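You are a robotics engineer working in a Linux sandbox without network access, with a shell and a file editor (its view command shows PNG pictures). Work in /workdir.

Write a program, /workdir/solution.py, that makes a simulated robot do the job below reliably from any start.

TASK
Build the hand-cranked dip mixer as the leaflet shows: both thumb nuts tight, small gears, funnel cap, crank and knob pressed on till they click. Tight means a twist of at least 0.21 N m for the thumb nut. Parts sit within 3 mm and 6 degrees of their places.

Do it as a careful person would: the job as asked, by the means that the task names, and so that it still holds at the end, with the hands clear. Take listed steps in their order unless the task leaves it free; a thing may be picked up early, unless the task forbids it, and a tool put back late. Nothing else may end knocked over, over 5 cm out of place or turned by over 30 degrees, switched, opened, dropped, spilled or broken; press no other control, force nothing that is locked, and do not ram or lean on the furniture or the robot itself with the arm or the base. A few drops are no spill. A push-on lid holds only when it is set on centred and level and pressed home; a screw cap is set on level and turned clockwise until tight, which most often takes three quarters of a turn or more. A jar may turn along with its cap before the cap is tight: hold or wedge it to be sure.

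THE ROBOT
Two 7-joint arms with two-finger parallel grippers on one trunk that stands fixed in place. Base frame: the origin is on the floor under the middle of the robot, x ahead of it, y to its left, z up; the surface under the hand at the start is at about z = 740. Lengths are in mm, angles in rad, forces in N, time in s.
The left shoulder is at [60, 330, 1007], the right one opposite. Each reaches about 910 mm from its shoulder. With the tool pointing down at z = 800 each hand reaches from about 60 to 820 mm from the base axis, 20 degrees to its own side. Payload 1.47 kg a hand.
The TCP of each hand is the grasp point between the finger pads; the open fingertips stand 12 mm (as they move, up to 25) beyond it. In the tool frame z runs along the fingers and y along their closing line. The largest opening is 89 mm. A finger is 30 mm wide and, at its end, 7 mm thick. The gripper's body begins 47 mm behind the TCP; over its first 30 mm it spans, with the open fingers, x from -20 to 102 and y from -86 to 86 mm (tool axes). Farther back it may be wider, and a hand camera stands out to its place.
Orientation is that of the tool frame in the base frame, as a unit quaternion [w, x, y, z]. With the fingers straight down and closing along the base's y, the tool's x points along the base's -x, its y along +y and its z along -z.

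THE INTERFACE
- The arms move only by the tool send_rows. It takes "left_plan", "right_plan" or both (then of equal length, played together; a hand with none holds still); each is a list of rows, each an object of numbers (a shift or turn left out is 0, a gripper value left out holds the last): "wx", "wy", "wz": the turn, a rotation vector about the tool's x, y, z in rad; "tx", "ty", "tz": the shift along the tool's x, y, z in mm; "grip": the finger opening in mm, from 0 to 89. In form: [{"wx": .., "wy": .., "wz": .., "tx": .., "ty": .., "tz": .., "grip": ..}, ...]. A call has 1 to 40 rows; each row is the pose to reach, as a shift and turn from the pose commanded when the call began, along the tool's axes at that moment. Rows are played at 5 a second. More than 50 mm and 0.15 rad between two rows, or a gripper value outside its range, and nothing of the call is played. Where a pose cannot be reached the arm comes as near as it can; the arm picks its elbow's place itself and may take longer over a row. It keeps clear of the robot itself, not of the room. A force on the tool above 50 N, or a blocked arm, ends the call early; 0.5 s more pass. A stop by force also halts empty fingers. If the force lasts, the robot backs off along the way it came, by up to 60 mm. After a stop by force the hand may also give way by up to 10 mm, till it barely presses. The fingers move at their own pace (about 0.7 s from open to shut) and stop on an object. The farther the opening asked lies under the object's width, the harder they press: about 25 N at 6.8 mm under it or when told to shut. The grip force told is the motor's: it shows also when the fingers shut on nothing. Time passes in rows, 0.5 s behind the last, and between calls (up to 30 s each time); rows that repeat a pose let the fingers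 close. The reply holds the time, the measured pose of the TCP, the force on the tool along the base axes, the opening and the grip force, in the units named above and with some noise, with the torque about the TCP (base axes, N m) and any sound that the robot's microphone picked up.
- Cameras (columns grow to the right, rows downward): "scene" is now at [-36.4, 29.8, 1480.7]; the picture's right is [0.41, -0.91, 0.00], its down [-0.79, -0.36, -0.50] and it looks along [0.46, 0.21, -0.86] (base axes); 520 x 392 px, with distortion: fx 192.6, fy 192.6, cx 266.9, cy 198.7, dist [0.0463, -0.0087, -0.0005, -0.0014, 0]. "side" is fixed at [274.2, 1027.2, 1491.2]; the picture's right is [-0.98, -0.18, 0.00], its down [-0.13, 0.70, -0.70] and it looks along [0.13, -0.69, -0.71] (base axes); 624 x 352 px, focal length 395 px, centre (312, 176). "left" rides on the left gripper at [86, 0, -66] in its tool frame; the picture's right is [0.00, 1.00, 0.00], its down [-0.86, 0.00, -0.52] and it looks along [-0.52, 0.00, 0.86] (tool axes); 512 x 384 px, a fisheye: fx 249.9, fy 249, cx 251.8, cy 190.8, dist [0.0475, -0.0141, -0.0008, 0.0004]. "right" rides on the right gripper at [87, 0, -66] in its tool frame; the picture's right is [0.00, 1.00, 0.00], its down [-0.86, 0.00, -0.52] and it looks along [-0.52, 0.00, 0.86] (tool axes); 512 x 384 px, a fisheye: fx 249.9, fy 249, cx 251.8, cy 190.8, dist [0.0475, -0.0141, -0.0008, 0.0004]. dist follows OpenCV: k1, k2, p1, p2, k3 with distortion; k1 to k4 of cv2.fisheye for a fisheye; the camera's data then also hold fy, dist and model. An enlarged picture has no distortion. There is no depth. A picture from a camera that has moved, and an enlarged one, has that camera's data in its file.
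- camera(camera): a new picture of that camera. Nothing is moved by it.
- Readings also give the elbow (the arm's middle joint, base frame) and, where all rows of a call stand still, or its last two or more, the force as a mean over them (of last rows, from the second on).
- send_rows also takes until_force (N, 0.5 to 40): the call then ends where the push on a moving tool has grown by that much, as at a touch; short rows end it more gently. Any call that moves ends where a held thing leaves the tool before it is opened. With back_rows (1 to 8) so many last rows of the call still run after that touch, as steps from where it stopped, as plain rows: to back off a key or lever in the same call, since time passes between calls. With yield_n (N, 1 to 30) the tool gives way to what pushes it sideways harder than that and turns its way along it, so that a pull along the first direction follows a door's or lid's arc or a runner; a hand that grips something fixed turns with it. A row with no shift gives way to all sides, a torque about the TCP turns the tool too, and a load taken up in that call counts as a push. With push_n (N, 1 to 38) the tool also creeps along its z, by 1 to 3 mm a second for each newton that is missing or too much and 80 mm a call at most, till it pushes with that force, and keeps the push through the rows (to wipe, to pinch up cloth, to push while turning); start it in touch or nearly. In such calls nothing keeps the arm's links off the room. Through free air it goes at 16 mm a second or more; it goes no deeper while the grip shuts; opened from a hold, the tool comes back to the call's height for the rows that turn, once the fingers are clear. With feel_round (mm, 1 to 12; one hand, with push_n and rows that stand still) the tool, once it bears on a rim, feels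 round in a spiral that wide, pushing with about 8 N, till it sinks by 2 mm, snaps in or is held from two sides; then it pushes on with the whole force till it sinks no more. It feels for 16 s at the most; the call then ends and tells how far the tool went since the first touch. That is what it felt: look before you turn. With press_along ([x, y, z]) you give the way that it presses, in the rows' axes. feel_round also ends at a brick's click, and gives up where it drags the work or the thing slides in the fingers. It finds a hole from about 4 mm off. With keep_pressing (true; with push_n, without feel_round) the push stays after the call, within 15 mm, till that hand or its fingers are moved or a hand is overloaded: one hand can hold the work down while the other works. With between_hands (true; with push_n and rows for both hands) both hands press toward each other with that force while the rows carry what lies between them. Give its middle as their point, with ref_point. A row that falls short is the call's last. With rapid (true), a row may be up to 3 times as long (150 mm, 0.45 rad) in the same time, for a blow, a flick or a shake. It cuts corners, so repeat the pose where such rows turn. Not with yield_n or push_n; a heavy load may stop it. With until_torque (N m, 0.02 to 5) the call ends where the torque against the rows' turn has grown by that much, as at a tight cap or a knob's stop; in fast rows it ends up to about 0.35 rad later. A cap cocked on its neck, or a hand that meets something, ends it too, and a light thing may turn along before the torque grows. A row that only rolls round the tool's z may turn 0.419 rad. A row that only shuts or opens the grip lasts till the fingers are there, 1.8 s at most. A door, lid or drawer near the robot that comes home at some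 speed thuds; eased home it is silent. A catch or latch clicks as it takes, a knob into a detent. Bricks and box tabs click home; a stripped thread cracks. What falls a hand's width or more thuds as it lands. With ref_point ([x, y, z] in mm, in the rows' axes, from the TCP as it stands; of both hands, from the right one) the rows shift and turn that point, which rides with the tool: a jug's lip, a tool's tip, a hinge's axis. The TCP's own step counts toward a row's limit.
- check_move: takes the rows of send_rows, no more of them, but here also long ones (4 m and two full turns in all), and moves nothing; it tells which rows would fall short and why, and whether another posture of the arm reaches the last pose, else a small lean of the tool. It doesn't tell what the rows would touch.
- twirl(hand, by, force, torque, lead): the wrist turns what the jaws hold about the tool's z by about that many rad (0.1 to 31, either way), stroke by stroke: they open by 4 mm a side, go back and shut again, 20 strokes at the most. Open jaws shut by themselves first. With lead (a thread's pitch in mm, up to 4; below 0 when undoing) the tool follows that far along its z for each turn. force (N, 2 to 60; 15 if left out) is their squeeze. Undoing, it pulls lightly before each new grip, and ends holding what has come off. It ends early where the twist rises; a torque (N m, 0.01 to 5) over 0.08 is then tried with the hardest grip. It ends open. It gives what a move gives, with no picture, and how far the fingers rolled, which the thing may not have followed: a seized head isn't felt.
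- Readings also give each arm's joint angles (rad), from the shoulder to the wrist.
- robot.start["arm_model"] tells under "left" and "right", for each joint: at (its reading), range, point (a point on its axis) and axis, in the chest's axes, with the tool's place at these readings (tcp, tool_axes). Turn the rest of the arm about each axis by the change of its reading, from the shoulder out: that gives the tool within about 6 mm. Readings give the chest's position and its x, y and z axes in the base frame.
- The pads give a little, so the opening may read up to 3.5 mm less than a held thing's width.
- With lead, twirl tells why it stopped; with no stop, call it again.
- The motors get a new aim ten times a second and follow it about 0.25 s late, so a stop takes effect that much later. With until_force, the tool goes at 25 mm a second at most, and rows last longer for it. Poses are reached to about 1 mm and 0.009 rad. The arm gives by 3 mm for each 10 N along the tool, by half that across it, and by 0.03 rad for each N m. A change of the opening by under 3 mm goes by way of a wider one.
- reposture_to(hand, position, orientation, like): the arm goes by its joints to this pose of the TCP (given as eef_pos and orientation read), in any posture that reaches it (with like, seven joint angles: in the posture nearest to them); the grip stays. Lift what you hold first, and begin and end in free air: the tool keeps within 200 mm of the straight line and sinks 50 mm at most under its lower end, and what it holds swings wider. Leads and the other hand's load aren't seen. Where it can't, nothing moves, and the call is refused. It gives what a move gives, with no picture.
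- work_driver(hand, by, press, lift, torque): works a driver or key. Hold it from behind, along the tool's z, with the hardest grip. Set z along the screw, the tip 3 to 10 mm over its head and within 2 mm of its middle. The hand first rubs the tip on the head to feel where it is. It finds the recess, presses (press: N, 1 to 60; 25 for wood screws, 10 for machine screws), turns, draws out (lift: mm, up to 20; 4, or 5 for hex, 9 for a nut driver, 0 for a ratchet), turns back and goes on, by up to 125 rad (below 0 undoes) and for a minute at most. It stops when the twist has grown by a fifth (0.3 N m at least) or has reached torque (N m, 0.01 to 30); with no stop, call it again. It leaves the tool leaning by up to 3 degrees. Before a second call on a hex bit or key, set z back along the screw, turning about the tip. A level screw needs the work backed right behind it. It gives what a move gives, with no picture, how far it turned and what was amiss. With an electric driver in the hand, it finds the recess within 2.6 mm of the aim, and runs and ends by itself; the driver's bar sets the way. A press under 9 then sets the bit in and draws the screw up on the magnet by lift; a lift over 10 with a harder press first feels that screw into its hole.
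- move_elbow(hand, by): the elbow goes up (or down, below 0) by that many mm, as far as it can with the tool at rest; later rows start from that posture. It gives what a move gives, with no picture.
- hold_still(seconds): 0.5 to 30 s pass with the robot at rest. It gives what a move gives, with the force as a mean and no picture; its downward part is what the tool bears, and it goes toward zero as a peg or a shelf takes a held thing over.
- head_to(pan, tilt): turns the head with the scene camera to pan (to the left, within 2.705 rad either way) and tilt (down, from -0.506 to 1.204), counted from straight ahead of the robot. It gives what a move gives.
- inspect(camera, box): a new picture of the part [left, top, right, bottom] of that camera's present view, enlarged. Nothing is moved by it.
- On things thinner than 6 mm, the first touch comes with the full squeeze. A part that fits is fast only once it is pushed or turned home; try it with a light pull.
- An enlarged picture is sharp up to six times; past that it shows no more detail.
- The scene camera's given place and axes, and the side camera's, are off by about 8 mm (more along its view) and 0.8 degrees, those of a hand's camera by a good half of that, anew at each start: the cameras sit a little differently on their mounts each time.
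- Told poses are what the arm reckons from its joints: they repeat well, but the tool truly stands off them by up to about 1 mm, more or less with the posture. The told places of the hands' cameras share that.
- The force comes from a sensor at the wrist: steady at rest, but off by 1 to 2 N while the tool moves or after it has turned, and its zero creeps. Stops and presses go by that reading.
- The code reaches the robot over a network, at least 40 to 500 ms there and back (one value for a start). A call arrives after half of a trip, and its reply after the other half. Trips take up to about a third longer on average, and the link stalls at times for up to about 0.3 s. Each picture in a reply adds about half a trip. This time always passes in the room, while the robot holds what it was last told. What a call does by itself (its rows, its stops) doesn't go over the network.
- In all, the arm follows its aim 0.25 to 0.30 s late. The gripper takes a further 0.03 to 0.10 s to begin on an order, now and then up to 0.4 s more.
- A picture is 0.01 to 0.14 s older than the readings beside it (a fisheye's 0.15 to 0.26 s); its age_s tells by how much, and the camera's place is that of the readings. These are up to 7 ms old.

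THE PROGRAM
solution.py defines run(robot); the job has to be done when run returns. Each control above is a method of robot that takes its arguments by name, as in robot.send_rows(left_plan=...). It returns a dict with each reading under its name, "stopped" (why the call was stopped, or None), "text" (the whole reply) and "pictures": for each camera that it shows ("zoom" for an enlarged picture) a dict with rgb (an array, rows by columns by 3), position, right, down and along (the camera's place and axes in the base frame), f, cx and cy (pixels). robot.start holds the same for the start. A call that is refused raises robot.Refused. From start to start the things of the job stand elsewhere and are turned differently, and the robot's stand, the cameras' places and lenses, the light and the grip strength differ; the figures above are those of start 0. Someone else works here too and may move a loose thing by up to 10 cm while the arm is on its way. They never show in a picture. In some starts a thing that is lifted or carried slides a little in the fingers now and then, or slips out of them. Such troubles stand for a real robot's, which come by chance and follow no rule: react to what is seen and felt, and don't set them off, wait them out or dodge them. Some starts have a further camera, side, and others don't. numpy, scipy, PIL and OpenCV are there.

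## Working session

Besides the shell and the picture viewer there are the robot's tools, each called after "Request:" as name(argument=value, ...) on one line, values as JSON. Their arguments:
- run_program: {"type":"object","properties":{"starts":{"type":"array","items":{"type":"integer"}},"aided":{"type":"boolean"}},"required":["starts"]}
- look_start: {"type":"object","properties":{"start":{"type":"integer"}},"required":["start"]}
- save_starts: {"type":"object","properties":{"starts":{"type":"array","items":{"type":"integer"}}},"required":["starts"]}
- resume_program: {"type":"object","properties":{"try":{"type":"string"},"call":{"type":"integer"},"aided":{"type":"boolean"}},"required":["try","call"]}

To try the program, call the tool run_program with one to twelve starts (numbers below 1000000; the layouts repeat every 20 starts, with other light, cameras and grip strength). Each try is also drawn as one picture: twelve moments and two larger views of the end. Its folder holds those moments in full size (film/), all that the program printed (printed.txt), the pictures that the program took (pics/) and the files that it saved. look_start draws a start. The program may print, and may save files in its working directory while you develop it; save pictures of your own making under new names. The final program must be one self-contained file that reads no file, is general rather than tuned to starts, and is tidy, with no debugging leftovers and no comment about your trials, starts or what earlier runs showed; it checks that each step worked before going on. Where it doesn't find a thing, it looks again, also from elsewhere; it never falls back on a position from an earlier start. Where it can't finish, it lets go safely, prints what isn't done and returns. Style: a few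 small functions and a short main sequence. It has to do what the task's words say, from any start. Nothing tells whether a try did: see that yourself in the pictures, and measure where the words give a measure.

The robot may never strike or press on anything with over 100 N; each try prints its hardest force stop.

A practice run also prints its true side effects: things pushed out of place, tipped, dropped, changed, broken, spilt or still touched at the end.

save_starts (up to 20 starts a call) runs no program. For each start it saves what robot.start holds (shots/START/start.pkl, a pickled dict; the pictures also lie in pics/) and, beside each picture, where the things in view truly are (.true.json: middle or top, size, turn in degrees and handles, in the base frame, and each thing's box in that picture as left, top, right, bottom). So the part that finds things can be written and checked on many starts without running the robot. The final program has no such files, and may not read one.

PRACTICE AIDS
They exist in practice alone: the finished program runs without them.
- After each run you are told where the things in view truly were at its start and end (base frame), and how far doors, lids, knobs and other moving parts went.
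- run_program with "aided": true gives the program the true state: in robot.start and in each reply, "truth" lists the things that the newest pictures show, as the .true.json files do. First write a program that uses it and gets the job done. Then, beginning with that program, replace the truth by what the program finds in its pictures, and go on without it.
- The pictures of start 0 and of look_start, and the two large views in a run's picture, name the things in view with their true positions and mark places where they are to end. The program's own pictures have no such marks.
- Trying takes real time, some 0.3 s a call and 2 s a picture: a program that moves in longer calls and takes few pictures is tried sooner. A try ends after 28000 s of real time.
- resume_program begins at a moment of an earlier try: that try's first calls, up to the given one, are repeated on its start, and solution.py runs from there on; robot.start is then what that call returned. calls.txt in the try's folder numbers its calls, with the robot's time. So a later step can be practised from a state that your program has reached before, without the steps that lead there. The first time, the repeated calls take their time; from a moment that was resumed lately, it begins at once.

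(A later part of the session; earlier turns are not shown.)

```bash
cd /workdir && ls -la . src dev && wc -l src/*.py
```

```text
.:
total 72
drwxr-xr-x  9 agent agent  4096 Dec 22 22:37 .
drwxr-xr-x 22 root  root   4096 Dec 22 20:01 ..
drwxr-xr-x  2 agent agent  4096 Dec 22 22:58 __pycache__
drwxr-xr-x  3 agent agent  4096 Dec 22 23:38 dev
drwxr-xr-x  2 agent agent  4096 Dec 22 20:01 pics
drwxr-xr-x 53 agent agent  4096 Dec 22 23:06 runs
drwxr-xr-x 22 agent agent  4096 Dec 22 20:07 shots
-rw-r--r--  1 agent agent 31308 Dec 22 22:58 solution.py
drwxr-xr-x  2 agent agent  4096 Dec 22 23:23 src
drwxr-xr-x  3 agent agent  4096 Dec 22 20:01 start0

dev:
total 131680
drwxr-xr-x 3 agent agent     4096 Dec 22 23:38 .
drwxr-xr-x 9 agent agent     4096 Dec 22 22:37 ..
drwxr-xr-x 2 agent agent     4096 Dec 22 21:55 S
-rw-r--r-- 1 agent agent  3609264 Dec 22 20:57 all0.png
-rw-r--r-- 1 agent agent  3586250 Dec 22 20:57 all1.png
-rw-r--r-- 1 agent agent     2457 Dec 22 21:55 ba.py
-rw-r--r-- 1 agent agent     5058 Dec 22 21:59 base_lib.py
-rwxr-xr-x 1 agent agent      162 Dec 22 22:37 build.sh
-rw-r--r-- 1 agent agent     3493 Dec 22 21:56 cal_ba.pkl
-rw-r--r-- 1 agent agent     2645 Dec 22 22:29 circ.py
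-rw-r--r-- 1 agent agent     1085 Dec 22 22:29 circ2.py
-rw-r--r-- 1 agent agent 48799665 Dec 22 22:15 close12.pkl
-rw-r--r-- 1 agent agent     1730 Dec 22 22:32 col.py
-rw-r--r-- 1 agent agent     8205 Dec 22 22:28 d12.pkl
-rw-r--r-- 1 agent agent    13778 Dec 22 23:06 det0.pkl
-rw-r--r-- 1 agent agent    13214 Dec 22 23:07 det1.pkl
-rw-r--r-- 1 agent agent    13590 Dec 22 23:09 det10.pkl
-rw-r--r-- 1 agent agent    13963 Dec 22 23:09 det11.pkl
-rw-r--r-- 1 agent agent    13778 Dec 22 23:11 det12.pkl
-rw-r--r-- 1 agent agent    14345 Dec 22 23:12 det13.pkl
-rw-r--r-- 1 agent agent    13775 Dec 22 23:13 det14.pkl
-rw-r--r-- 1 agent agent    13778 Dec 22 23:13 det15.pkl
-rw-r--r-- 1 agent agent    13399 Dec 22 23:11 det16.pkl
-rw-r--r-- 1 agent agent    13590 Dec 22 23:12 det17.pkl
-rw-r--r-- 1 agent agent    13026 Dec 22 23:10 det18.pkl
-rw-r--r-- 1 agent agent    13778 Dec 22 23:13 det19.pkl
-rw-r--r-- 1 agent agent    13590 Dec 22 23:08 det2.pkl
-rw-r--r-- 1 agent agent    13587 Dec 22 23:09 det3.pkl
-rw-r--r-- 1 agent agent    13972 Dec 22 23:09 det4.pkl
-rw-r--r-- 1 agent agent    13587 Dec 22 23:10 det5.pkl
-rw-r--r-- 1 agent agent    13590 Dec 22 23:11 det6.pkl
-rw-r--r-- 1 agent agent    13402 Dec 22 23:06 det7.pkl
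-rw-r--r-- 1 agent agent    14151 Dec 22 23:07 det8.pkl
-rw-r--r-- 1 agent agent    13784 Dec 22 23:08 det9.pkl
-rw-r--r-- 1 agent agent     4574 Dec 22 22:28 dims.py
-rw-r--r-- 1 agent agent     7094 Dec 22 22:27 fing.pkl
-rw-r--r-- 1 agent agent     2770 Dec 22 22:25 fing.py
-rw-r--r-- 1 agent agent      515 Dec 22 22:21 fv.py
-rw-r--r-- 1 agent agent      913 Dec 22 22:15 g.py
-rw-r--r-- 1 agent agent     3182 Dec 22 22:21 gba.py
-rw-r--r-- 1 agent agent     2703 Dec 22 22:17 j12.pkl
-rw-r--r-- 1 agent agent     3885 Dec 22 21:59 kin.py
-rw-r--r-- 1 agent agent      991 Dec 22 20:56 leaf.py
-rw-r--r-- 1 agent agent  4716297 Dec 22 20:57 leafA.png
-rw-r--r-- 1 agent agent  1322083 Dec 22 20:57 leafAs.png
-rw-r--r-- 1 agent agent  3108252 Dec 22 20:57 leafB.png
-rw-r--r-- 1 agent agent      634 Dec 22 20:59 lf.py
-rw-r--r-- 1 agent agent     3060 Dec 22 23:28 lib.py
-rw-r--r-- 1 agent agent  3069886 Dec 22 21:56 m0.png
-rw-r--r-- 1 agent agent  3144815 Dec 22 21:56 m1.png
-rw-r--r-- 1 agent agent  3153371 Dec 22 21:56 m2.png
-rw-r--r-- 1 agent agent  3127691 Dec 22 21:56 m3.png
-rw-r--r-- 1 agent agent  3205214 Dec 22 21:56 m4.png
-rw-r--r-- 1 agent agent     2041 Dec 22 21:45 mini.py
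-rw-r--r-- 1 agent agent     1015 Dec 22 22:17 models0.py
-rw-r--r-- 1 agent agent     1007 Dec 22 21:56 mosaic.py
-rw-r--r-- 1 agent agent     7016 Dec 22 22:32 mounts.pkl
-rw-r--r-- 1 agent agent   646853 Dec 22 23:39 o.png
-rw-r--r-- 1 agent agent  2577383 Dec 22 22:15 o1.png
-rw-r--r-- 1 agent agent  2702729 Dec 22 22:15 o2.png
-rw-r--r-- 1 agent agent  2368904 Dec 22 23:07 or0.png
-rw-r--r-- 1 agent agent  2072864 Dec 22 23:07 or1.png
-rw-r--r-- 1 agent agent  2049793 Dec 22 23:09 or10.png
-rw-r--r-- 1 agent agent  2033008 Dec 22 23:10 or11.png
-rw-r--r-- 1 agent agent  2393484 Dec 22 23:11 or12.png
-rw-r--r-- 1 agent agent  2275427 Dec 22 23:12 or13.png
-rw-r--r-- 1 agent agent  2514753 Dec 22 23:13 or14.png
-rw-r--r-- 1 agent agent  2121277 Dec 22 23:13 or15.png
-rw-r--r-- 1 agent agent  1972938 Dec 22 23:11 or16.png
-rw-r--r-- 1 agent agent  2423601 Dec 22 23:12 or17.png
-rw-r--r-- 1 agent agent  2173522 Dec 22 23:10 or18.png
-rw-r--r-- 1 agent agent  2116239 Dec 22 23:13 or19.png
-rw-r--r-- 1 agent agent  2005726 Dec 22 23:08 or2.png
-rw-r--r-- 1 agent agent  2264666 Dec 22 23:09 or3.png
-rw-r--r-- 1 agent agent  2204482 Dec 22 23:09 or4.png
-rw-r--r-- 1 agent agent  2074247 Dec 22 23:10 or5.png
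-rw-r--r-- 1 agent agent  2257087 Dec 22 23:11 or6.png
-rw-r--r-- 1 agent agent  2242753 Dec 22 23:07 or7.png
-rw-r--r-- 1 agent agent  2193667 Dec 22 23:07 or8.png
-rw-r--r-- 1 agent agent  2149475 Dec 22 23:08 or9.png
-rw-r--r-- 1 agent agent     1312 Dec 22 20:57 ortho.py
-rw-r--r-- 1 agent agent     1431 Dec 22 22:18 rz.py
-rw-r--r-- 1 agent agent     4013 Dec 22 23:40 sc0.pkl
-rw-r--r-- 1 agent agent     4013 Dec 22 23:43 sc1.pkl
-rw-r--r-- 1 agent agent     4013 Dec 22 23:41 sc10.pkl
-rw-r--r-- 1 agent agent     4013 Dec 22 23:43 sc11.pkl
-rw-r--r-- 1 agent agent     4013 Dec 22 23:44 sc12.pkl
-rw-r--r-- 1 agent agent     4013 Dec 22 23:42 sc13.pkl
-rw-r--r-- 1 agent agent     4013 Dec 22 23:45 sc14.pkl
-rw-r--r-- 1 agent agent     4013 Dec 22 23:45 sc15.pkl
-rw-r--r-- 1 agent agent     4013 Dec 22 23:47 sc16.pkl
-rw-r--r-- 1 agent agent     4013 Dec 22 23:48 sc17.pkl
-rw-r--r-- 1 agent agent     3845 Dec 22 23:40 sc18.pkl
-rw-r--r-- 1 agent agent     4013 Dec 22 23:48 sc19.pkl
-rw-r--r-- 1 agent agent     4013 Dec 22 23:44 sc2.pkl
-rw-r--r-- 1 agent agent     4013 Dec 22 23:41 sc3.pkl
-rw-r--r-- 1 agent agent     4013 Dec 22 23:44 sc4.pkl
-rw-r--r-- 1 agent agent     4013 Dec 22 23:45 sc5.pkl
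-rw-r--r-- 1 agent agent     4013 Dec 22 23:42 sc6.pkl
-rw-r--r-- 1 agent agent     4013 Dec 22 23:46 sc7.pkl
-rw-r--r-- 1 agent agent     4013 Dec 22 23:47 sc8.pkl
-rw-r--r-- 1 agent agent     4013 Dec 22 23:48 sc9.pkl
-rw-r--r-- 1 agent agent      480 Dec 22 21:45 sheet.py
-rw-r--r-- 1 agent agent  1175408 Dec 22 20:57 t1.png
-rw-r--r-- 1 agent agent  1078118 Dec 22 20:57 t2.png
-rw-r--r-- 1 agent agent  1185123 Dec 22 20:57 t3.png
-rw-r--r-- 1 agent agent      693 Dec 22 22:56 t_cal.py
-rw-r--r-- 1 agent agent      897 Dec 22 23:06 t_det.py
-rw-r--r-- 1 agent agent     1031 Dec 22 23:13 t_det2.py
-rw-r--r-- 1 agent agent     1166 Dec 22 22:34 t_fix.py
-rw-r--r-- 1 agent agent      800 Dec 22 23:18 t_fx.py
-rw-r--r-- 1 agent agent      738 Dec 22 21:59 t_ik.py
-rw-r--r-- 1 agent agent      999 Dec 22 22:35 t_leaf.py
-rw-r--r-- 1 agent agent      716 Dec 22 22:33 t_map.py
-rw-r--r-- 1 agent agent     1260 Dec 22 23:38 t_one.py
-rw-r--r-- 1 agent agent     1175 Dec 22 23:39 t_scene.py
-rw-r--r-- 1 agent agent      595 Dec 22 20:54 tab.py
-rw-r--r-- 1 agent agent     2866 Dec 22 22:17 tomo.py
-rw-r--r-- 1 agent agent    50984 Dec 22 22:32 truth.pkl
-rw-r--r-- 1 agent agent     1698 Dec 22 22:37 x_survey.py

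src:
total 60
drwxr-xr-x 2 agent agent 4096 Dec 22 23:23 .
drwxr-xr-x 9 agent agent 4096 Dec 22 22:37 ..
-rw-r--r-- 1 agent agent 1323 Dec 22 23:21 a_geom.py
-rw-r--r-- 1 agent agent 5563 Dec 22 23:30 b_shape.py
-rw-r--r-- 1 agent agent 4995 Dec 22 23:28 c_parts.py
-rw-r--r-- 1 agent agent 6272 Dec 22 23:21 d_view.py
-rw-r--r-- 1 agent agent 8039 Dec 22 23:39 e_map.py
-rw-r--r-- 1 agent agent 7155 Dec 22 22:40 f_arm.py
-rw-r--r-- 1 agent agent 7626 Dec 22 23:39 g_scene.py
   63 src/a_geom.py
  109 src/b_shape.py
   63 src/c_parts.py
  120 src/d_view.py
  124 src/e_map.py
  133 src/f_arm.py
  140 src/g_scene.py
  752 total
```

```bash
cd /workdir && cat src/a_geom.py src/b_shape.py src/c_parts.py
```

```text
import collections
import itertools

import cv2
import numpy as np
from scipy import ndimage
from scipy.spatial import Delaunay, cKDTree
from scipy.spatial.transform import Rotation

# ---------------------------------------------------------------- poses (4 x 4, mm and rad)

X, Y, Z = np.eye(3)
TABLE = 740.0
CHANCE = np.random.default_rng(0)


def pose(shift=(0, 0, 0), turn=(0, 0, 0)):
    T = np.eye(4)
    T[:3, :3] = cv2.Rodrigues(np.array(turn, float))[0]
    T[:3, 3] = shift
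    return T


DOWN = pose(turn=np.pi * Y)
inv = np.linalg.inv


def unit(v):
    return v / (np.linalg.norm(v, axis=-1, keepdims=True) + 1e-12)


def circle(count):
    return np.arange(count) * 2 * np.pi / count


def apply(T, points):
    return points @ T[:3, :3].T + T[:3, 3]


def turn_of(T):
    return Rotation.from_matrix(T[:3, :3]).as_rotvec()


def yaw_of(T):
    return np.arctan2(T[1, 0], T[0, 0])


def angle(a, b):
    return np.arccos(np.clip(unit(a) @ unit(b), -1, 1))


def raised(T, dz):
    return pose(dz * Z) @ T


def turned(T, turn, point):
    """T turned about a point, both given in the base frame."""
    return pose(point, turn) @ pose(-np.asarray(point)) @ T


def gap(A, B):
    """Distance and angle between two poses."""
    return np.linalg.norm(A[:3, 3] - B[:3, 3]), np.linalg.norm(turn_of(inv(A) @ B))


# ---------------------------------------------------------------- shapes of the parts

def lathe(*profile, at=(0, 0)):
    """A turned solid; the profile lists radius, height, radius, height, ... from the bottom up."""
    return 'lathe', np.array(at, float), np.reshape(profile, (-1, 2)).astype(float)


def prism(outline, bottom, top):
    return 'prism', np.array(outline, float), (bottom, top)


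def wire(*points):
    return 'wire', np.array(points, float), None


def oblong(half_x, half_y, corner=0.0, at=(0, 0)):
    arc = np.linspace(0, np.pi / 2, 7 if corner else 1)
    return np.vstack([np.c_[np.cos(arc + k * np.pi / 2), np.sin(arc + k * np.pi / 2)] * corner
                      + np.multiply(signs, (half_x - corner, half_y - corner))
                      for k, signs in enumerate(((1, 1), (-1, 1), (-1, -1), (1, -1)))]) + at


def along(path, spacing):
    """Evenly spread points on a polyline, with their tangents."""
    steps = np.diff(path, axis=0)
    ends = np.r_[0, np.cumsum(np.linalg.norm(steps, axis=1))]
    count = max(1, int(ends[-1] / spacing))
    s = (np.arange(count) + 0.5) * ends[-1] / count
    i = np.searchsorted(ends, s) - 1
    return np.hstack([path[i] + unit(steps[i]) * (s - ends[i])[:, None], unit(steps[i])])


class Shape:
    """Solids less bores. Smooth solids show only their contours, and bulk only hides and takes up room."""
    CELL = 0.5

    def __init__(self, solids, bores=(), smooth=(), bulk=()):
        self.solids, bulk = (*solids, *smooth), (*smooth, *bulk)
        self.round = all(kind == 'lathe' and not plan.any() for kind, plan, _ in solids)
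        paths = [path for piece in (*solids, *bores) for path in self.rims(piece)]
        corners = np.vstack(paths + [path for piece in bulk for path in self.rims(piece)])
        self.low, self.high = corners.min(0), corners.max(0)
        self.centre, self.radius = (self.low + self.high) / 2, np.linalg.norm(self.high - self.low) / 2
        self.spacing = self.radius ** 0.5 / 3.5
        self.edges = np.vstack([along(path, self.spacing) for path in paths])
        self.origin = self.low - 2
        grid = self.fill((*solids, *bulk), bores)
        self.core = ndimage.binary_erosion(grid)
        skin = np.argwhere(grid & ~self.core)
        skin = skin[CHANCE.permutation(len(skin))]
        blocks = skin // (4 if self.radius < 60 else 8) @ [10 ** 6, 10 ** 3, 1]
        self.skin = skin[np.unique(blocks, return_index=True)[1]] * self.CELL + self.origin
        self.tree = cKDTree(self.skin)

    @staticmethod
    def rims(piece):
        kind, plan, heights = piece
        if kind == 'wire':
            return [plan]
        if kind == 'prism':
            return [np.c_[np.vstack([plan, plan[:1]]), np.full(len(plan) + 1, z)] for z in heights]
        turn = np.linspace(0, 2 * np.pi, 145)
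        return [np.c_[plan + r * np.c_[np.cos(turn), np.sin(turn)], np.full(145, z)] for r, z in heights]

    def fill(self, solids, bores):
        nx, ny, nz = np.ceil((self.high + 2 - self.origin) / self.CELL).astype(int)
        layers = np.zeros((nz, ny, nx), np.uint8)
        cells = lambda xy: np.round((xy - self.origin[:2]) / self.CELL * 16).astype(np.int32)
        for layer, z in zip(layers, self.origin[2] + self.CELL * np.arange(nz)):
            for value, pieces in ((1, solids), (0, bores)):
                for kind, plan, heights in pieces:
                    if kind == 'prism' and heights[0] <= z <= heights[1]:
                        cv2.fillPoly(layer, [cells(plan)], value, shift=4)
                    elif kind == 'lathe' and heights[0, 1] <= z <= heights[-1, 1]:
                        r = np.interp(z, heights[:, 1], heights[:, 0]) / self.CELL + 0.5 - value
                        cv2.circle(layer, cells(plan).tolist(), int(16 * r), value, -1, shift=4)
        return layers.T > 0

    def contains(self, points):
        cells = np.clip(np.rint((points - self.origin) / self.CELL).astype(int), 0, np.array(self.core.shape) - 1)
        return self.core[cells[..., 0], cells[..., 1], cells[..., 2]]

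    def hides(self, points, eye):
        """Which of the points this shape hides from the eye, all in its own frame."""
        rays = unit(eye - points)
        with np.errstate(divide='ignore', invalid='ignore'):
            bounds = np.sort([(self.low - points) / rays, (self.high - points) / rays], axis=0)
        near, far = np.maximum(bounds[0].max(1), 0.5), bounds[1].min(1)
        hidden = far > near
        if hidden.any():
            reach = np.linspace(near[hidden], far[hidden], 64).T
            hidden[hidden] = self.contains(points[hidden, None] + rays[hidden, None] * reach[..., None]).any(1)
        return hidden

    def outline(self, eye):
        """Points and tangents of the edges and of the round walls' contours that the eye sees."""
        lines = [self.edges]
        for _, axis, profile in (piece for piece in self.solids if piece[0] == 'lathe'):
            dx, dy = eye[:2] - axis
            for (r0, z0), (r1, z1) in zip(profile, profile[1:]):
                lean = (r0 + (r1 - r0) * (eye[2] - z0) / max(z1 - z0, 1e-6)) / (np.hypot(dx, dy) + 1e-6)
                for side in (-1, 1) if z1 - z0 > 2 and abs(lean) < 1 else ():
                    turn = np.arctan2(dy, dx) + side * np.arccos(lean)
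                    out = np.array([np.cos(turn), np.sin(turn)])
                    lines.append(along(np.array([[*axis + r0 * out, z0], [*axis + r1 * out, z1]]), self.spacing))
        lines = np.vstack(lines)
        return lines[~self.hides(lines[:, :3], eye)]


def holes(thickness, *places):
    return [lathe(r, 0, r, thickness, at=(x, y)) for r, x, y in places]


POSTS, WHISKS, AXLE, SPOUT = ((-72, 0), (72, 0)), ((-17.5, -10), (17.5, -10)), (0, 30.7), (0, -36)

SHAPES = dict(
    base=Shape([prism(oblong(95, 62, 22), 4, 11), lathe(38.5, 15, 38.5, 20),
                *(lathe(9, 15, 9, 96, 3.9, 96, 3.9, 144.5, 2.9, 146, at=post) for post in POSTS)],
               bulk=[prism(oblong(92, 59, 20), 0, 15)]),
    ring=Shape([lathe(47.8, 0, 47.8, 14)], [lathe(40.6, 0, 40.6, 11.5, 42.2, 14)]),
    bowl=Shape([lathe(37.8, 0, 39.3, 14, 49.2, 50, 51, 70.5)], [lathe(35.4, 5, 46.5, 50, 48.5, 70.5)]),
    deck=Shape([prism(oblong(90, 58, at=(0, 4)), 0, 7), lathe(6, 7, 6, 42, 4, 44, at=AXLE)],
               holes(7, *((4.7, *post) for post in POSTS), *((13, *whisk) for whisk in WHISKS), (7.5, *SPOUT))),
    whisk=Shape([lathe(2.3, 42, 2.3, 64, 11.5, 64, 11.5, 71.5, 15.8, 71.5, 15.8, 74.5, 5.9, 74.5, 5.9, 89, 4.4, 91)],
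                smooth=[lathe(3, 0, 9.5, 6, 9.5, 26, 2.3, 42)]),
    small_gear=Shape([lathe(10.1, 0, 10.1, 17.7, 9.3, 19)], [lathe(6, 0, 6, 16)],
                     bulk=[lathe(16, 0, 16, 8, 10, 11)]),
    washer=Shape([lathe(14.8, 0, 14.8, 5.2)], [lathe(6.4, 0, 6.4, 4.2, 7.2, 5.2)]),
    drive_gear=Shape([lathe(26.5, 0, 26.5, 9, 11, 9, 11, 39.7, 9.4, 41.8, 7, 41.8, 7, 53.3, 5.2, 56)],
                     [lathe(6.3, 0, 6.3, 35)], bulk=[lathe(32.5, 0, 32.5, 7, 26, 8.5)]),
    sleeve=Shape([lathe(9.8, 0, 9.8, 24)], [lathe(5.4, 0, 4.5, 1.3, 4.5, 22.7, 5.4, 24)]),
    cover=Shape([prism(oblong(90, 56, at=(0, 4)), 0, 4), prism(oblong(5.7, 10, 2, at=(0, 1.3)), 4, 21)],
                holes(4, *((4.8, *post) for post in POSTS), (12, *AXLE), (7.3, *SPOUT))),
    nut=Shape([lathe(14.1, 4.5, 14.1, 17)], [lathe(4, 0, 4, 17)], bulk=[lathe(9, 0, 9, 5)]),
    funnel=Shape([lathe(6, 0, 6, 37, 10, 37, 10, 41, 20.7, 52, 20.7, 60.2, 19.7, 61.5)], [lathe(4, 41, 17.1, 52, 17.1, 61.5)]),
    cap=Shape([lathe(24.6, 0, 24.6, 10.5, 23.6, 12)], [lathe(21, 0, 21, 9)]),
    crank=Shape([lathe(13, 0, 13, 18, 11.8, 19.3), lathe(9, 11.5, 9, 19.3, 5, 19.3, 5, 34.5, 3.4, 37, at=(55, 0)),
                 prism(oblong(19, 7.6, at=(31, 0)), 12, 18.6)], [lathe(7, 0, 7, 14)]),
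    knob=Shape([lathe(11.2, 0, 11.2, 19, 12.3, 24.5, 11.3, 29.7, 8, 32.5)], [lathe(5, 0, 5, 18)]),
    rack=Shape([prism(oblong(110.5, 24), 70, 78)], holes(78, (13.2, -75, 0), (13.2, 0, 0), (13.2, 75, 0)),
               bulk=[prism(oblong(110.5, 24), 0, 70), prism(oblong(113, 34), 0, 7)]),
    board=Shape([prism(oblong(139.5, 86, 12), 9, 10), prism(oblong(6, 15, at=(31, 54)), 10, 22)],
                bulk=[prism(oblong(139.5, 86, 12), 0, 10), lathe(9, 10, 9, 19, 5, 19, 5, 30, at=(-108, 54))]),
    rails=Shape([*(prism(oblong(6.5, 140, at=(x, 0)), 0, 14) for x in (-54, 54)),
                 *(prism(oblong(48, 8, at=(0, y)), 0, 8) for y in (-119.5, 119.5))]),
    leaflet=Shape([wire((-210, 130, 3), (-210, 0, 3), (210, 0, 3), (210, 130, 3)), wire((-200, 93, 3), (200, 93, 3))],
                  bulk=[prism(oblong(220, 150, at=(0, 148)), 0, 2)]))

# The leaflet's steps: the part, its place on the base, the part it goes onto, and how far it slides on.
Step = collections.namedtuple('Step', 'kind place mate entry')
STEPS = [Step('ring', (0, 0, 15), 'base', 8), Step('bowl', (0, 0, 20), 'ring', 12), Step('deck', (0, 0, 96), 'base', 50),
         *(Step('whisk', (*at, 31.5), 'deck', 72) for at in WHISKS),
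         *(Step('small_gear', (*at, 106), 'whisk', 17) for at in WHISKS),
         Step('washer', (*AXLE, 103), 'deck', 37), Step('drive_gear', (*AXLE, 108), 'deck', 32),
         *(Step('sleeve', (*at, 103), 'base', 43) for at in POSTS), Step('cover', (0, 0, 127), 'base', 37),
         *(Step('nut', (*at, 131), 'base', 15) for at in POSTS), Step('funnel', (*SPOUT, 94), 'cover', 37),
         Step('cap', (*SPOUT, 147), 'funnel', 9), Step('crank', (*AXLE, 150), 'drive_gear', 14),
         Step('knob', (55, AXLE[1], 169.3), 'crank', 18)]
CLICKING = ('small_gear', 'cap', 'crank', 'knob')
REVERSIBLE = ('ring', 'washer', 'sleeve')

# Where the pads may hold a part: from which height to which, its width there, the place, the closing lines' turns.
Hold = collections.namedtuple('Hold', 'low high width at spins lean', defaults=((0, 0), (0,), 0))
HOLDS = dict(ring=[Hold(6.5, 14, 10, (0, 43), (0, np.pi))], bowl=[Hold(52, 70, 5, (0, 46.8), (0, np.pi), -0.09)],
             deck=[Hold(11, 42, 12, AXLE, (0, np.pi, 0.5, -0.5, np.pi + 0.5, np.pi - 0.5))],
             whisk=[Hold(76.5, 89, 11.8)], small_gear=[Hold(11.5, 18, 20.2)], washer=[Hold(0.5, 5.6, 29.6)],
             drive_gear=[Hold(14, 40, 22)], sleeve=[Hold(4, 24, 19.6)], nut=[Hold(5, 17, 28.2)],
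             cover=[Hold(6.5, 21, 11.4, (0, -1), (np.pi / 2, -np.pi / 2))], funnel=[Hold(50, 61, 41.4)],
             cap=[Hold(2.5, 11, 49.2)], knob=[Hold(6, 28, 24)],
             crank=[Hold(4, 18, 26, (0, 0), (0, np.pi)), Hold(9, 19, 77, (25.5, 0), (np.pi / 2, -np.pi / 2))])
```

```bash
cd /workdir && cat src/d_view.py src/e_map.py
```

```text
# ---------------------------------------------------------------- pictures, and fitting shapes to them

EDGE_ERROR = 0.06


def unhidden(points, eye, blockers):
    seen = np.ones(len(points), bool)
    for shape, T in blockers:
        seen[seen] = ~shape.hides(apply(inv(T), points[seen]), apply(inv(T), eye))
    return seen


class View:
    """An enlarged picture of a hand's camera; blockers are (shape, pose) pairs that may hide things."""

    def __init__(self, picture, mount, blockers=()):
        axes = np.transpose([picture[name] for name in ('right', 'down', 'along')])
        self.told = pose(picture['position'], Rotation.from_matrix(axes).as_rotvec())
        self.f, self.middle = picture['f'], np.array([picture['cx'], picture['cy']])
        self.rgb, self.mount, self.blockers, self.gradients = picture['rgb'], mount, list(blockers), {}

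    @property
    def T(self):
        return self.told @ self.mount

    def pixels(self, points):
        local = apply(inv(self.T), points)
        return (self.f * local[..., :2] / np.maximum(local[..., 2:], 1) + self.middle).astype(np.float32)

    def shows(self, points):
        pixels = self.pixels(points)
        seen = ((pixels > 4) & (pixels < np.array(self.rgb.shape[1::-1]) - 4)).all(-1)
        seen[seen] = unhidden(points[seen], self.T[:3, 3], self.blockers)
        return seen

    def slopes(self, pixels, across, blur):
        """How steeply the colour changes across the given directions, more than along them."""
        level = max(0, round(2 * np.log2(blur / 0.8)))
        if level not in self.gradients:
            smooth = cv2.GaussianBlur(self.rgb.astype(np.float32), None, 0.8 * 2 ** (level / 2))
            pair = [cv2.Sobel(smooth, -1, 1 - k, k, scale=2 ** (level / 2) / 8) for k in (0, 1)]
            self.gradients = {level: (pair, 0.7 + 2 * np.median(np.linalg.norm(pair[0][::7, ::7], axis=2)))}
        pair, noise = self.gradients[level]
        gx, gy = (cv2.remap(g, pixels, None, cv2.INTER_LINEAR) for g in pair)
        u, v = across.T[:, :, None, None]
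        return np.maximum(np.linalg.norm(gx * u + gy * v, axis=2) - np.linalg.norm(gx * v - gy * u, axis=2), 0) / noise


def edge_profiles(view, shape, T, reach):
    """The visible edge points, their normals, and how edge-like the picture is along these (0 to 1)."""
    eye = view.T[:3, 3]
    lines = shape.outline(apply(inv(T), eye))
    lines = lines[view.shows(apply(T, lines[:, :3]))]
    if len(lines) < 10:
        return None
    points = apply(T, lines[:, :3])
    normals = unit(np.cross(lines[:, 3:] @ T[:3, :3].T, points - eye))
    pixel = np.mean(np.linalg.norm(points - eye, axis=1)) / view.f
    step = max(reach / 16, 0.7 * pixel)
    pixels = view.pixels(points[:, None] + normals[:, None] * np.arange(-20, 21)[:, None] * step)
    slopes = ndimage.white_tophat(view.slopes(pixels, unit(pixels[:, -1] - pixels[:, 0]), step / pixel), (1, 11))
    profiles = slopes / np.hypot(ndimage.maximum_filter1d(slopes, 7), 1.5)
    profiles[:, [0, -1]] = 0
    return points, normals / step, profiles


def sampled(profiles, steps):
    """Each profile's values at its row of steps from the middle."""
    whole, part = np.divmod(np.clip(steps + 20, 0, 39.99).astype(np.float32), 1)
    whole = np.arange(len(profiles))[:, None] * 41 + whole.astype(int)
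    return profiles.take(whole) * (1 - part) + profiles.take(whole + 1) * part


def best_change(profiles, effects, spread, so_far):
    """The change that puts most edge points on edges: a random search that narrows down, then least squares.

    effects tells how many profile steps each point moves for each number of the change."""
    some = CHANCE.permutation(len(profiles))[:30 * len(spread) + 150]
    changes, prior = np.zeros((len(spread), 1)), np.diag(spread ** -2.0)
    for size in 6 * 0.68 ** np.arange(8):
        root = np.linalg.cholesky(inv(effects[some].T @ effects[some] / len(some) / size ** 2 + prior))
        parents = changes[:, CHANCE.integers(changes.shape[1], size=160)]
        changes = np.c_[changes, parents + root @ CHANCE.normal(size=parents.shape) * CHANCE.uniform(0.1, 0.8, 160)]
        match = sampled(profiles[some], effects[some] @ changes).mean(0)
        changes = changes[:, np.argsort(0.015 * np.log1p(((so_far + changes.T) / spread) ** 2).sum(1) - match)[:12]]
    change, near = changes[:, 0], np.arange(-3, 3.1, 0.5)
    for _ in range(6):
        weights = sampled(profiles, (effects @ change)[:, None] + near) ** 4 * np.exp(-near ** 2 / 4) + 1e-9
        weights /= weights.sum() * np.mean(np.sum(effects[:, :3] ** 2, axis=1)) * EDGE_ERROR ** 2
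        change = change + np.linalg.solve(effects.T * weights.sum(1) @ effects + prior,
                                          1.5 * effects.T @ (weights @ near) - prior @ (so_far + change))
    return change, sampled(profiles, (effects @ change)[:, None]).mean()


def fit(shape, T, views, spread, reaches, frame=None):
    """The pose near T that suits the views best, and the share of the shape's edges found there.

    spread: how far it may shift along and turn about the axes of frame (six numbers). With six more
    for the camera's mount, the mount that the views share is corrected in place."""
    frame = pose(apply(T, shape.centre)) if frame is None else frame
    spread, total, match, start = np.array(spread, float), np.zeros(len(spread)), 0.0, T
    for reach in reaches:
        profiles, effects = [], []
        for view in views:
            if found := edge_profiles(view, shape, T, reach):
                points, normals, profile = found
                effect = [sign * np.c_[normals @ F[:3, :3], np.cross(points - F[:3, 3], normals) @ F[:3, :3]]
                          for sign, F in ((1, pose(frame[:3, :3] @ total[:3]) @ frame), (-1, view.T))]
                profiles.append(profile)
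                effects.append(np.hstack(effect)[:, :len(spread)])
        if not profiles:
            return T, 0.0
        change, match = best_change(np.vstack(profiles), np.vstack(effects), spread, total)
        total += change
        T = frame @ pose(total[:3], total[3:6]) @ inv(frame) @ start
        if len(spread) > 6:
            views[0].mount[:] = views[0].mount @ pose(change[6:9], change[9:])
    return T, match


# ---------------------------------------------------------------- the table seen from above

# Brightness, red less green and green less blue, relative to the table: middle and tolerance of each.
COLOURS = dict(red=((0.8, 1.05, 0.05), (0.5, 0.3, 0.15)), orange=((1.0, 0.6, 0.37), (0.5, 0.13, 0.2)),
               green=((1.05, -0.27, 0.07), (0.45, 0.11, 0.12)), black=((0.4, 0.0, -0.1), (0.25, 0.12, 0.2)),
               pale=((1.8, 0.0, -0.05), (0.5, 0.08, 0.1)), metal=((1.5, 0.0, -0.08), (0.7, 0.08, 0.1)),
               wood=((1.15, 0.3, 0.2), (0.5, 0.12, 0.12)), glass=((0.85, -0.05, -0.08), (0.2, 0.05, 0.05)))


def table_colour(views):
    pixels = np.vstack([view.rgb[::8, ::8].reshape(-1, 3) for view in views]).astype(float)
    return np.median(pixels[(np.ptp(pixels, axis=1) < 0.33 * pixels.max(1)) & (pixels.max(1) > 60)], axis=0)


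class Map:
    """Edges and colours on which several views agree, in level layers of a grid over the table."""
    CELL, RISE = 2.0, 2.5

    def __init__(self, views, low, high):
        self.views, self.low, self.layers = views, np.array(low, float), {}
        self.size = (np.subtract(high, low) / self.CELL).astype(int)
        self.flat = [self.flatten(view, table_colour([v for v in views if v.mount is view.mount])) for view in views]

    def flatten(self, view, grey):
        """The view as if taken straight down, a pixel to the millimetre on the table: edges and colours."""
        T = view.T
        corner = np.array([[u, v, 1] for u in (0, 512) for v in (0, 512)]) - [*view.middle, 0]
        rays = (corner / [view.f, view.f, 1]) @ T[:3, :3].T
        height = T[2, 3] - TABLE
        spots = np.clip(rays[:, :2] / np.maximum(-rays[:, 2:], 0.1), -1.2, 1.2) * height
        start, size = spots.min(0), np.ptp(spots, axis=0).astype(int)
        x, y = np.meshgrid(*map(np.arange, size), indexing='ij')
        pixels = view.pixels(np.dstack([x, y, 0 * x]) + [*(start + T[:2, 3]), TABLE])
        rgb = cv2.remap(view.rgb / grey, pixels, None, cv2.INTER_LINEAR, borderMode=cv2.BORDER_REPLICATE).astype(np.float32)
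        valid = ((pixels > 2) & (pixels < 509)).all(2)
        smooth = cv2.GaussianBlur(np.sqrt(rgb + 0.1), None, 0.9)
        slope = cv2.Sobel(smooth, -1, 0, 1) + 1j * cv2.Sobel(smooth, -1, 1, 0)
        power = np.sum(np.abs(slope) ** 2, axis=2)
        sharp = cv2.morphologyEx(np.sqrt(power), cv2.MORPH_TOPHAT, np.ones((5, 5))) ** 2
        edges = np.sum(slope ** 2, axis=2) / (power + 1e-9) * 3 * sharp / (sharp + cv2.dilate(sharp, np.ones((3, 3))) + 0.016)
        bright = rgb.mean(2) + 1e-3
        colour = np.dstack([bright, -np.diff(rgb, axis=2) / bright[..., None]])
        shrink = lambda image: cv2.blur((image * valid[..., None]).astype(np.float32), (2, 2))
        return T[:3, 3], start - 0.5, shrink(np.dstack([edges.real, edges.imag, valid])), shrink(np.dstack([colour, valid]))

    def ignore(self, shape, T):
        """Rubs out the edges of a thing that is known, or all of it if it bears a print."""
        for eye, start, edges, _ in self.flat:
            if np.linalg.norm(apply(T, shape.centre)[:2] - eye[:2]) < 330 + shape.radius:
                points = apply(T, shape.skin if shape is SHAPES['leaflet'] else shape.outline(apply(inv(T), eye))[:, :3]) - eye
                for row, column in (points[:, :2] * (TABLE - eye[2]) / points[:, 2:] - start).astype(int).tolist():
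                    edges[max(row - 2, 0):max(row + 4, 0), max(column - 2, 0):max(column + 4, 0), :2] = 0
        self.layers = {key: layer for key, layer in self.layers.items() if key[1] in COLOURS}

    def blend(self, level, which):
        """The mean of the views' edges (which = 0) or colours (1) in one layer, and the number of views."""
        total = np.zeros((*self.size, 3 + which), np.float32)
        for eye, start, *images in self.flat:
            scale = (eye[2] - TABLE) / (eye[2] - TABLE - level * self.RISE)
            first = (self.low - eye[:2]) * scale - start
            warp = np.array([[self.CELL * scale, 0, first[1]], [0, self.CELL * scale, first[0]]])
            total += cv2.warpAffine(images[which], warp, self.size[::-1], flags=cv2.INTER_LINEAR | cv2.WARP_INVERSE_MAP)
        return total[..., :-1] / np.maximum(total[..., -1:], 1.5 - which), total[..., -1]

    def layer(self, level, channel):
        """One layer, flattened and padded: an edge direction (0 to 7) or the likeness to a named colour."""
        if (level, channel) not in self.layers:
            values = self.blend(level, channel in COLOURS)[0]
            if channel in COLOURS:
                new = {name: np.clip(2 - np.abs((values - middle) / width).astype(np.float32).max(2), 0, 1)
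                       for name, (middle, width) in COLOURS.items()}
            else:
                new = {k: values @ np.float32([np.cos(k * np.pi / 4), np.sin(k * np.pi / 4)]) for k in range(8)}
            for key, image in new.items():
                self.layers[level, key] = np.pad((60 * image).astype(np.int8).ravel(), 130 * self.size[1])
        return self.layers[level, channel]

    def mean_of(self, points, channels):
        """For every cell: the mean of the layers' values at these points, were the cell their origin."""
        total = np.zeros(self.size.prod(), np.int16)
        cells = np.rint((points - TABLE * Z) / [self.CELL, self.CELL, self.RISE]).astype(int)
        for (i, j, level), channel in zip(cells.tolist(), channels):
            first = (130 + i) * self.size[1] + j
            total += self.layer(level, channel)[first:first + len(total)]
        return total.reshape(self.size) / np.float32(60 * len(points))

    def candidates(self, shape, colour, tilts, yaws, heights):
        """The poses in which the shape, resting at one of the heights, suits the map best, and their scores."""
        best, poses = np.zeros(self.size, np.float32), []
        which = np.zeros(self.size, int)
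        lit = ndimage.uniform_filter(np.float32(self.blend(0, 1)[0][..., 0] > 0.6), 40) > 0.35
        for tilt in tilts:
            R = pose(turn=tilt) @ pose(-shape.centre)
            lines, faces = top_view(shape, R)
            lift = TABLE - apply(R, shape.skin)[:, 2].min()
            for yaw, height in itertools.product(yaws if np.any(tilt) or not shape.round else [0], heights):
                T = pose((lift + height) * Z, yaw * Z) @ R
                tangents = lines[:, 3:] @ T[:3, :3].T
                directions = np.rint(np.arctan2(tangents[:, 1], tangents[:, 0]) * 8 / np.pi + 4).astype(int) % 8
                edges = [np.maximum(self.mean_of(apply(T, lines[half, :3]), directions[half].tolist()), 0)
                         for half in np.split(np.arange(len(lines)), 2)]
                score = np.sqrt(edges[0] * edges[1]) * (0.05 + self.mean_of(apply(T, faces), [colour] * len(faces))) * lit
                which[score > best] = len(poses)
                best = np.maximum(best, score)
                poses.append(T)
        peaks = np.argwhere((best == ndimage.maximum_filter(best, 7)) & (best > 0.04))
        peaks = sorted(map(tuple, peaks), key=lambda cell: -best[cell])[:80]
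        return [(pose([*(self.low + self.CELL * np.array(cell)), 0]) @ poses[which[cell]], best[cell]) for cell in peaks]


def top_view(shape, R):
    """Edge points, lengthwise ones first, and face points of a shape, turned by R, that show from all round above."""
    eyes = apply(inv(R), np.array([[0, 0, 900], [300, 0, 900], [-300, 0, 900], [0, 300, 900], [0, -300, 900]]))
    lines = shape.outline(eyes[0])
    lines = lines[np.abs(lines[:, 3:] @ R[2, :3]) < 0.9]
    lines = lines[sum(shape.hides(lines[:, :3] + 3 * R[2, :3], eye) for eye in eyes) < 1]
    heights = shape.skin @ R[2, :3]
    faces = shape.skin[heights < heights.min() + 110]
    faces = faces[sum(shape.hides(faces, eye) for eye in eyes) < 1]
    pick = lambda rows, count: rows[np.linspace(0, len(rows) - 1, count).astype(int)]
    lines = pick(lines, 56)
    return lines[np.argsort(-np.abs(lines[:, 3:] @ R[0, :3]))], pick(faces, 18)
```

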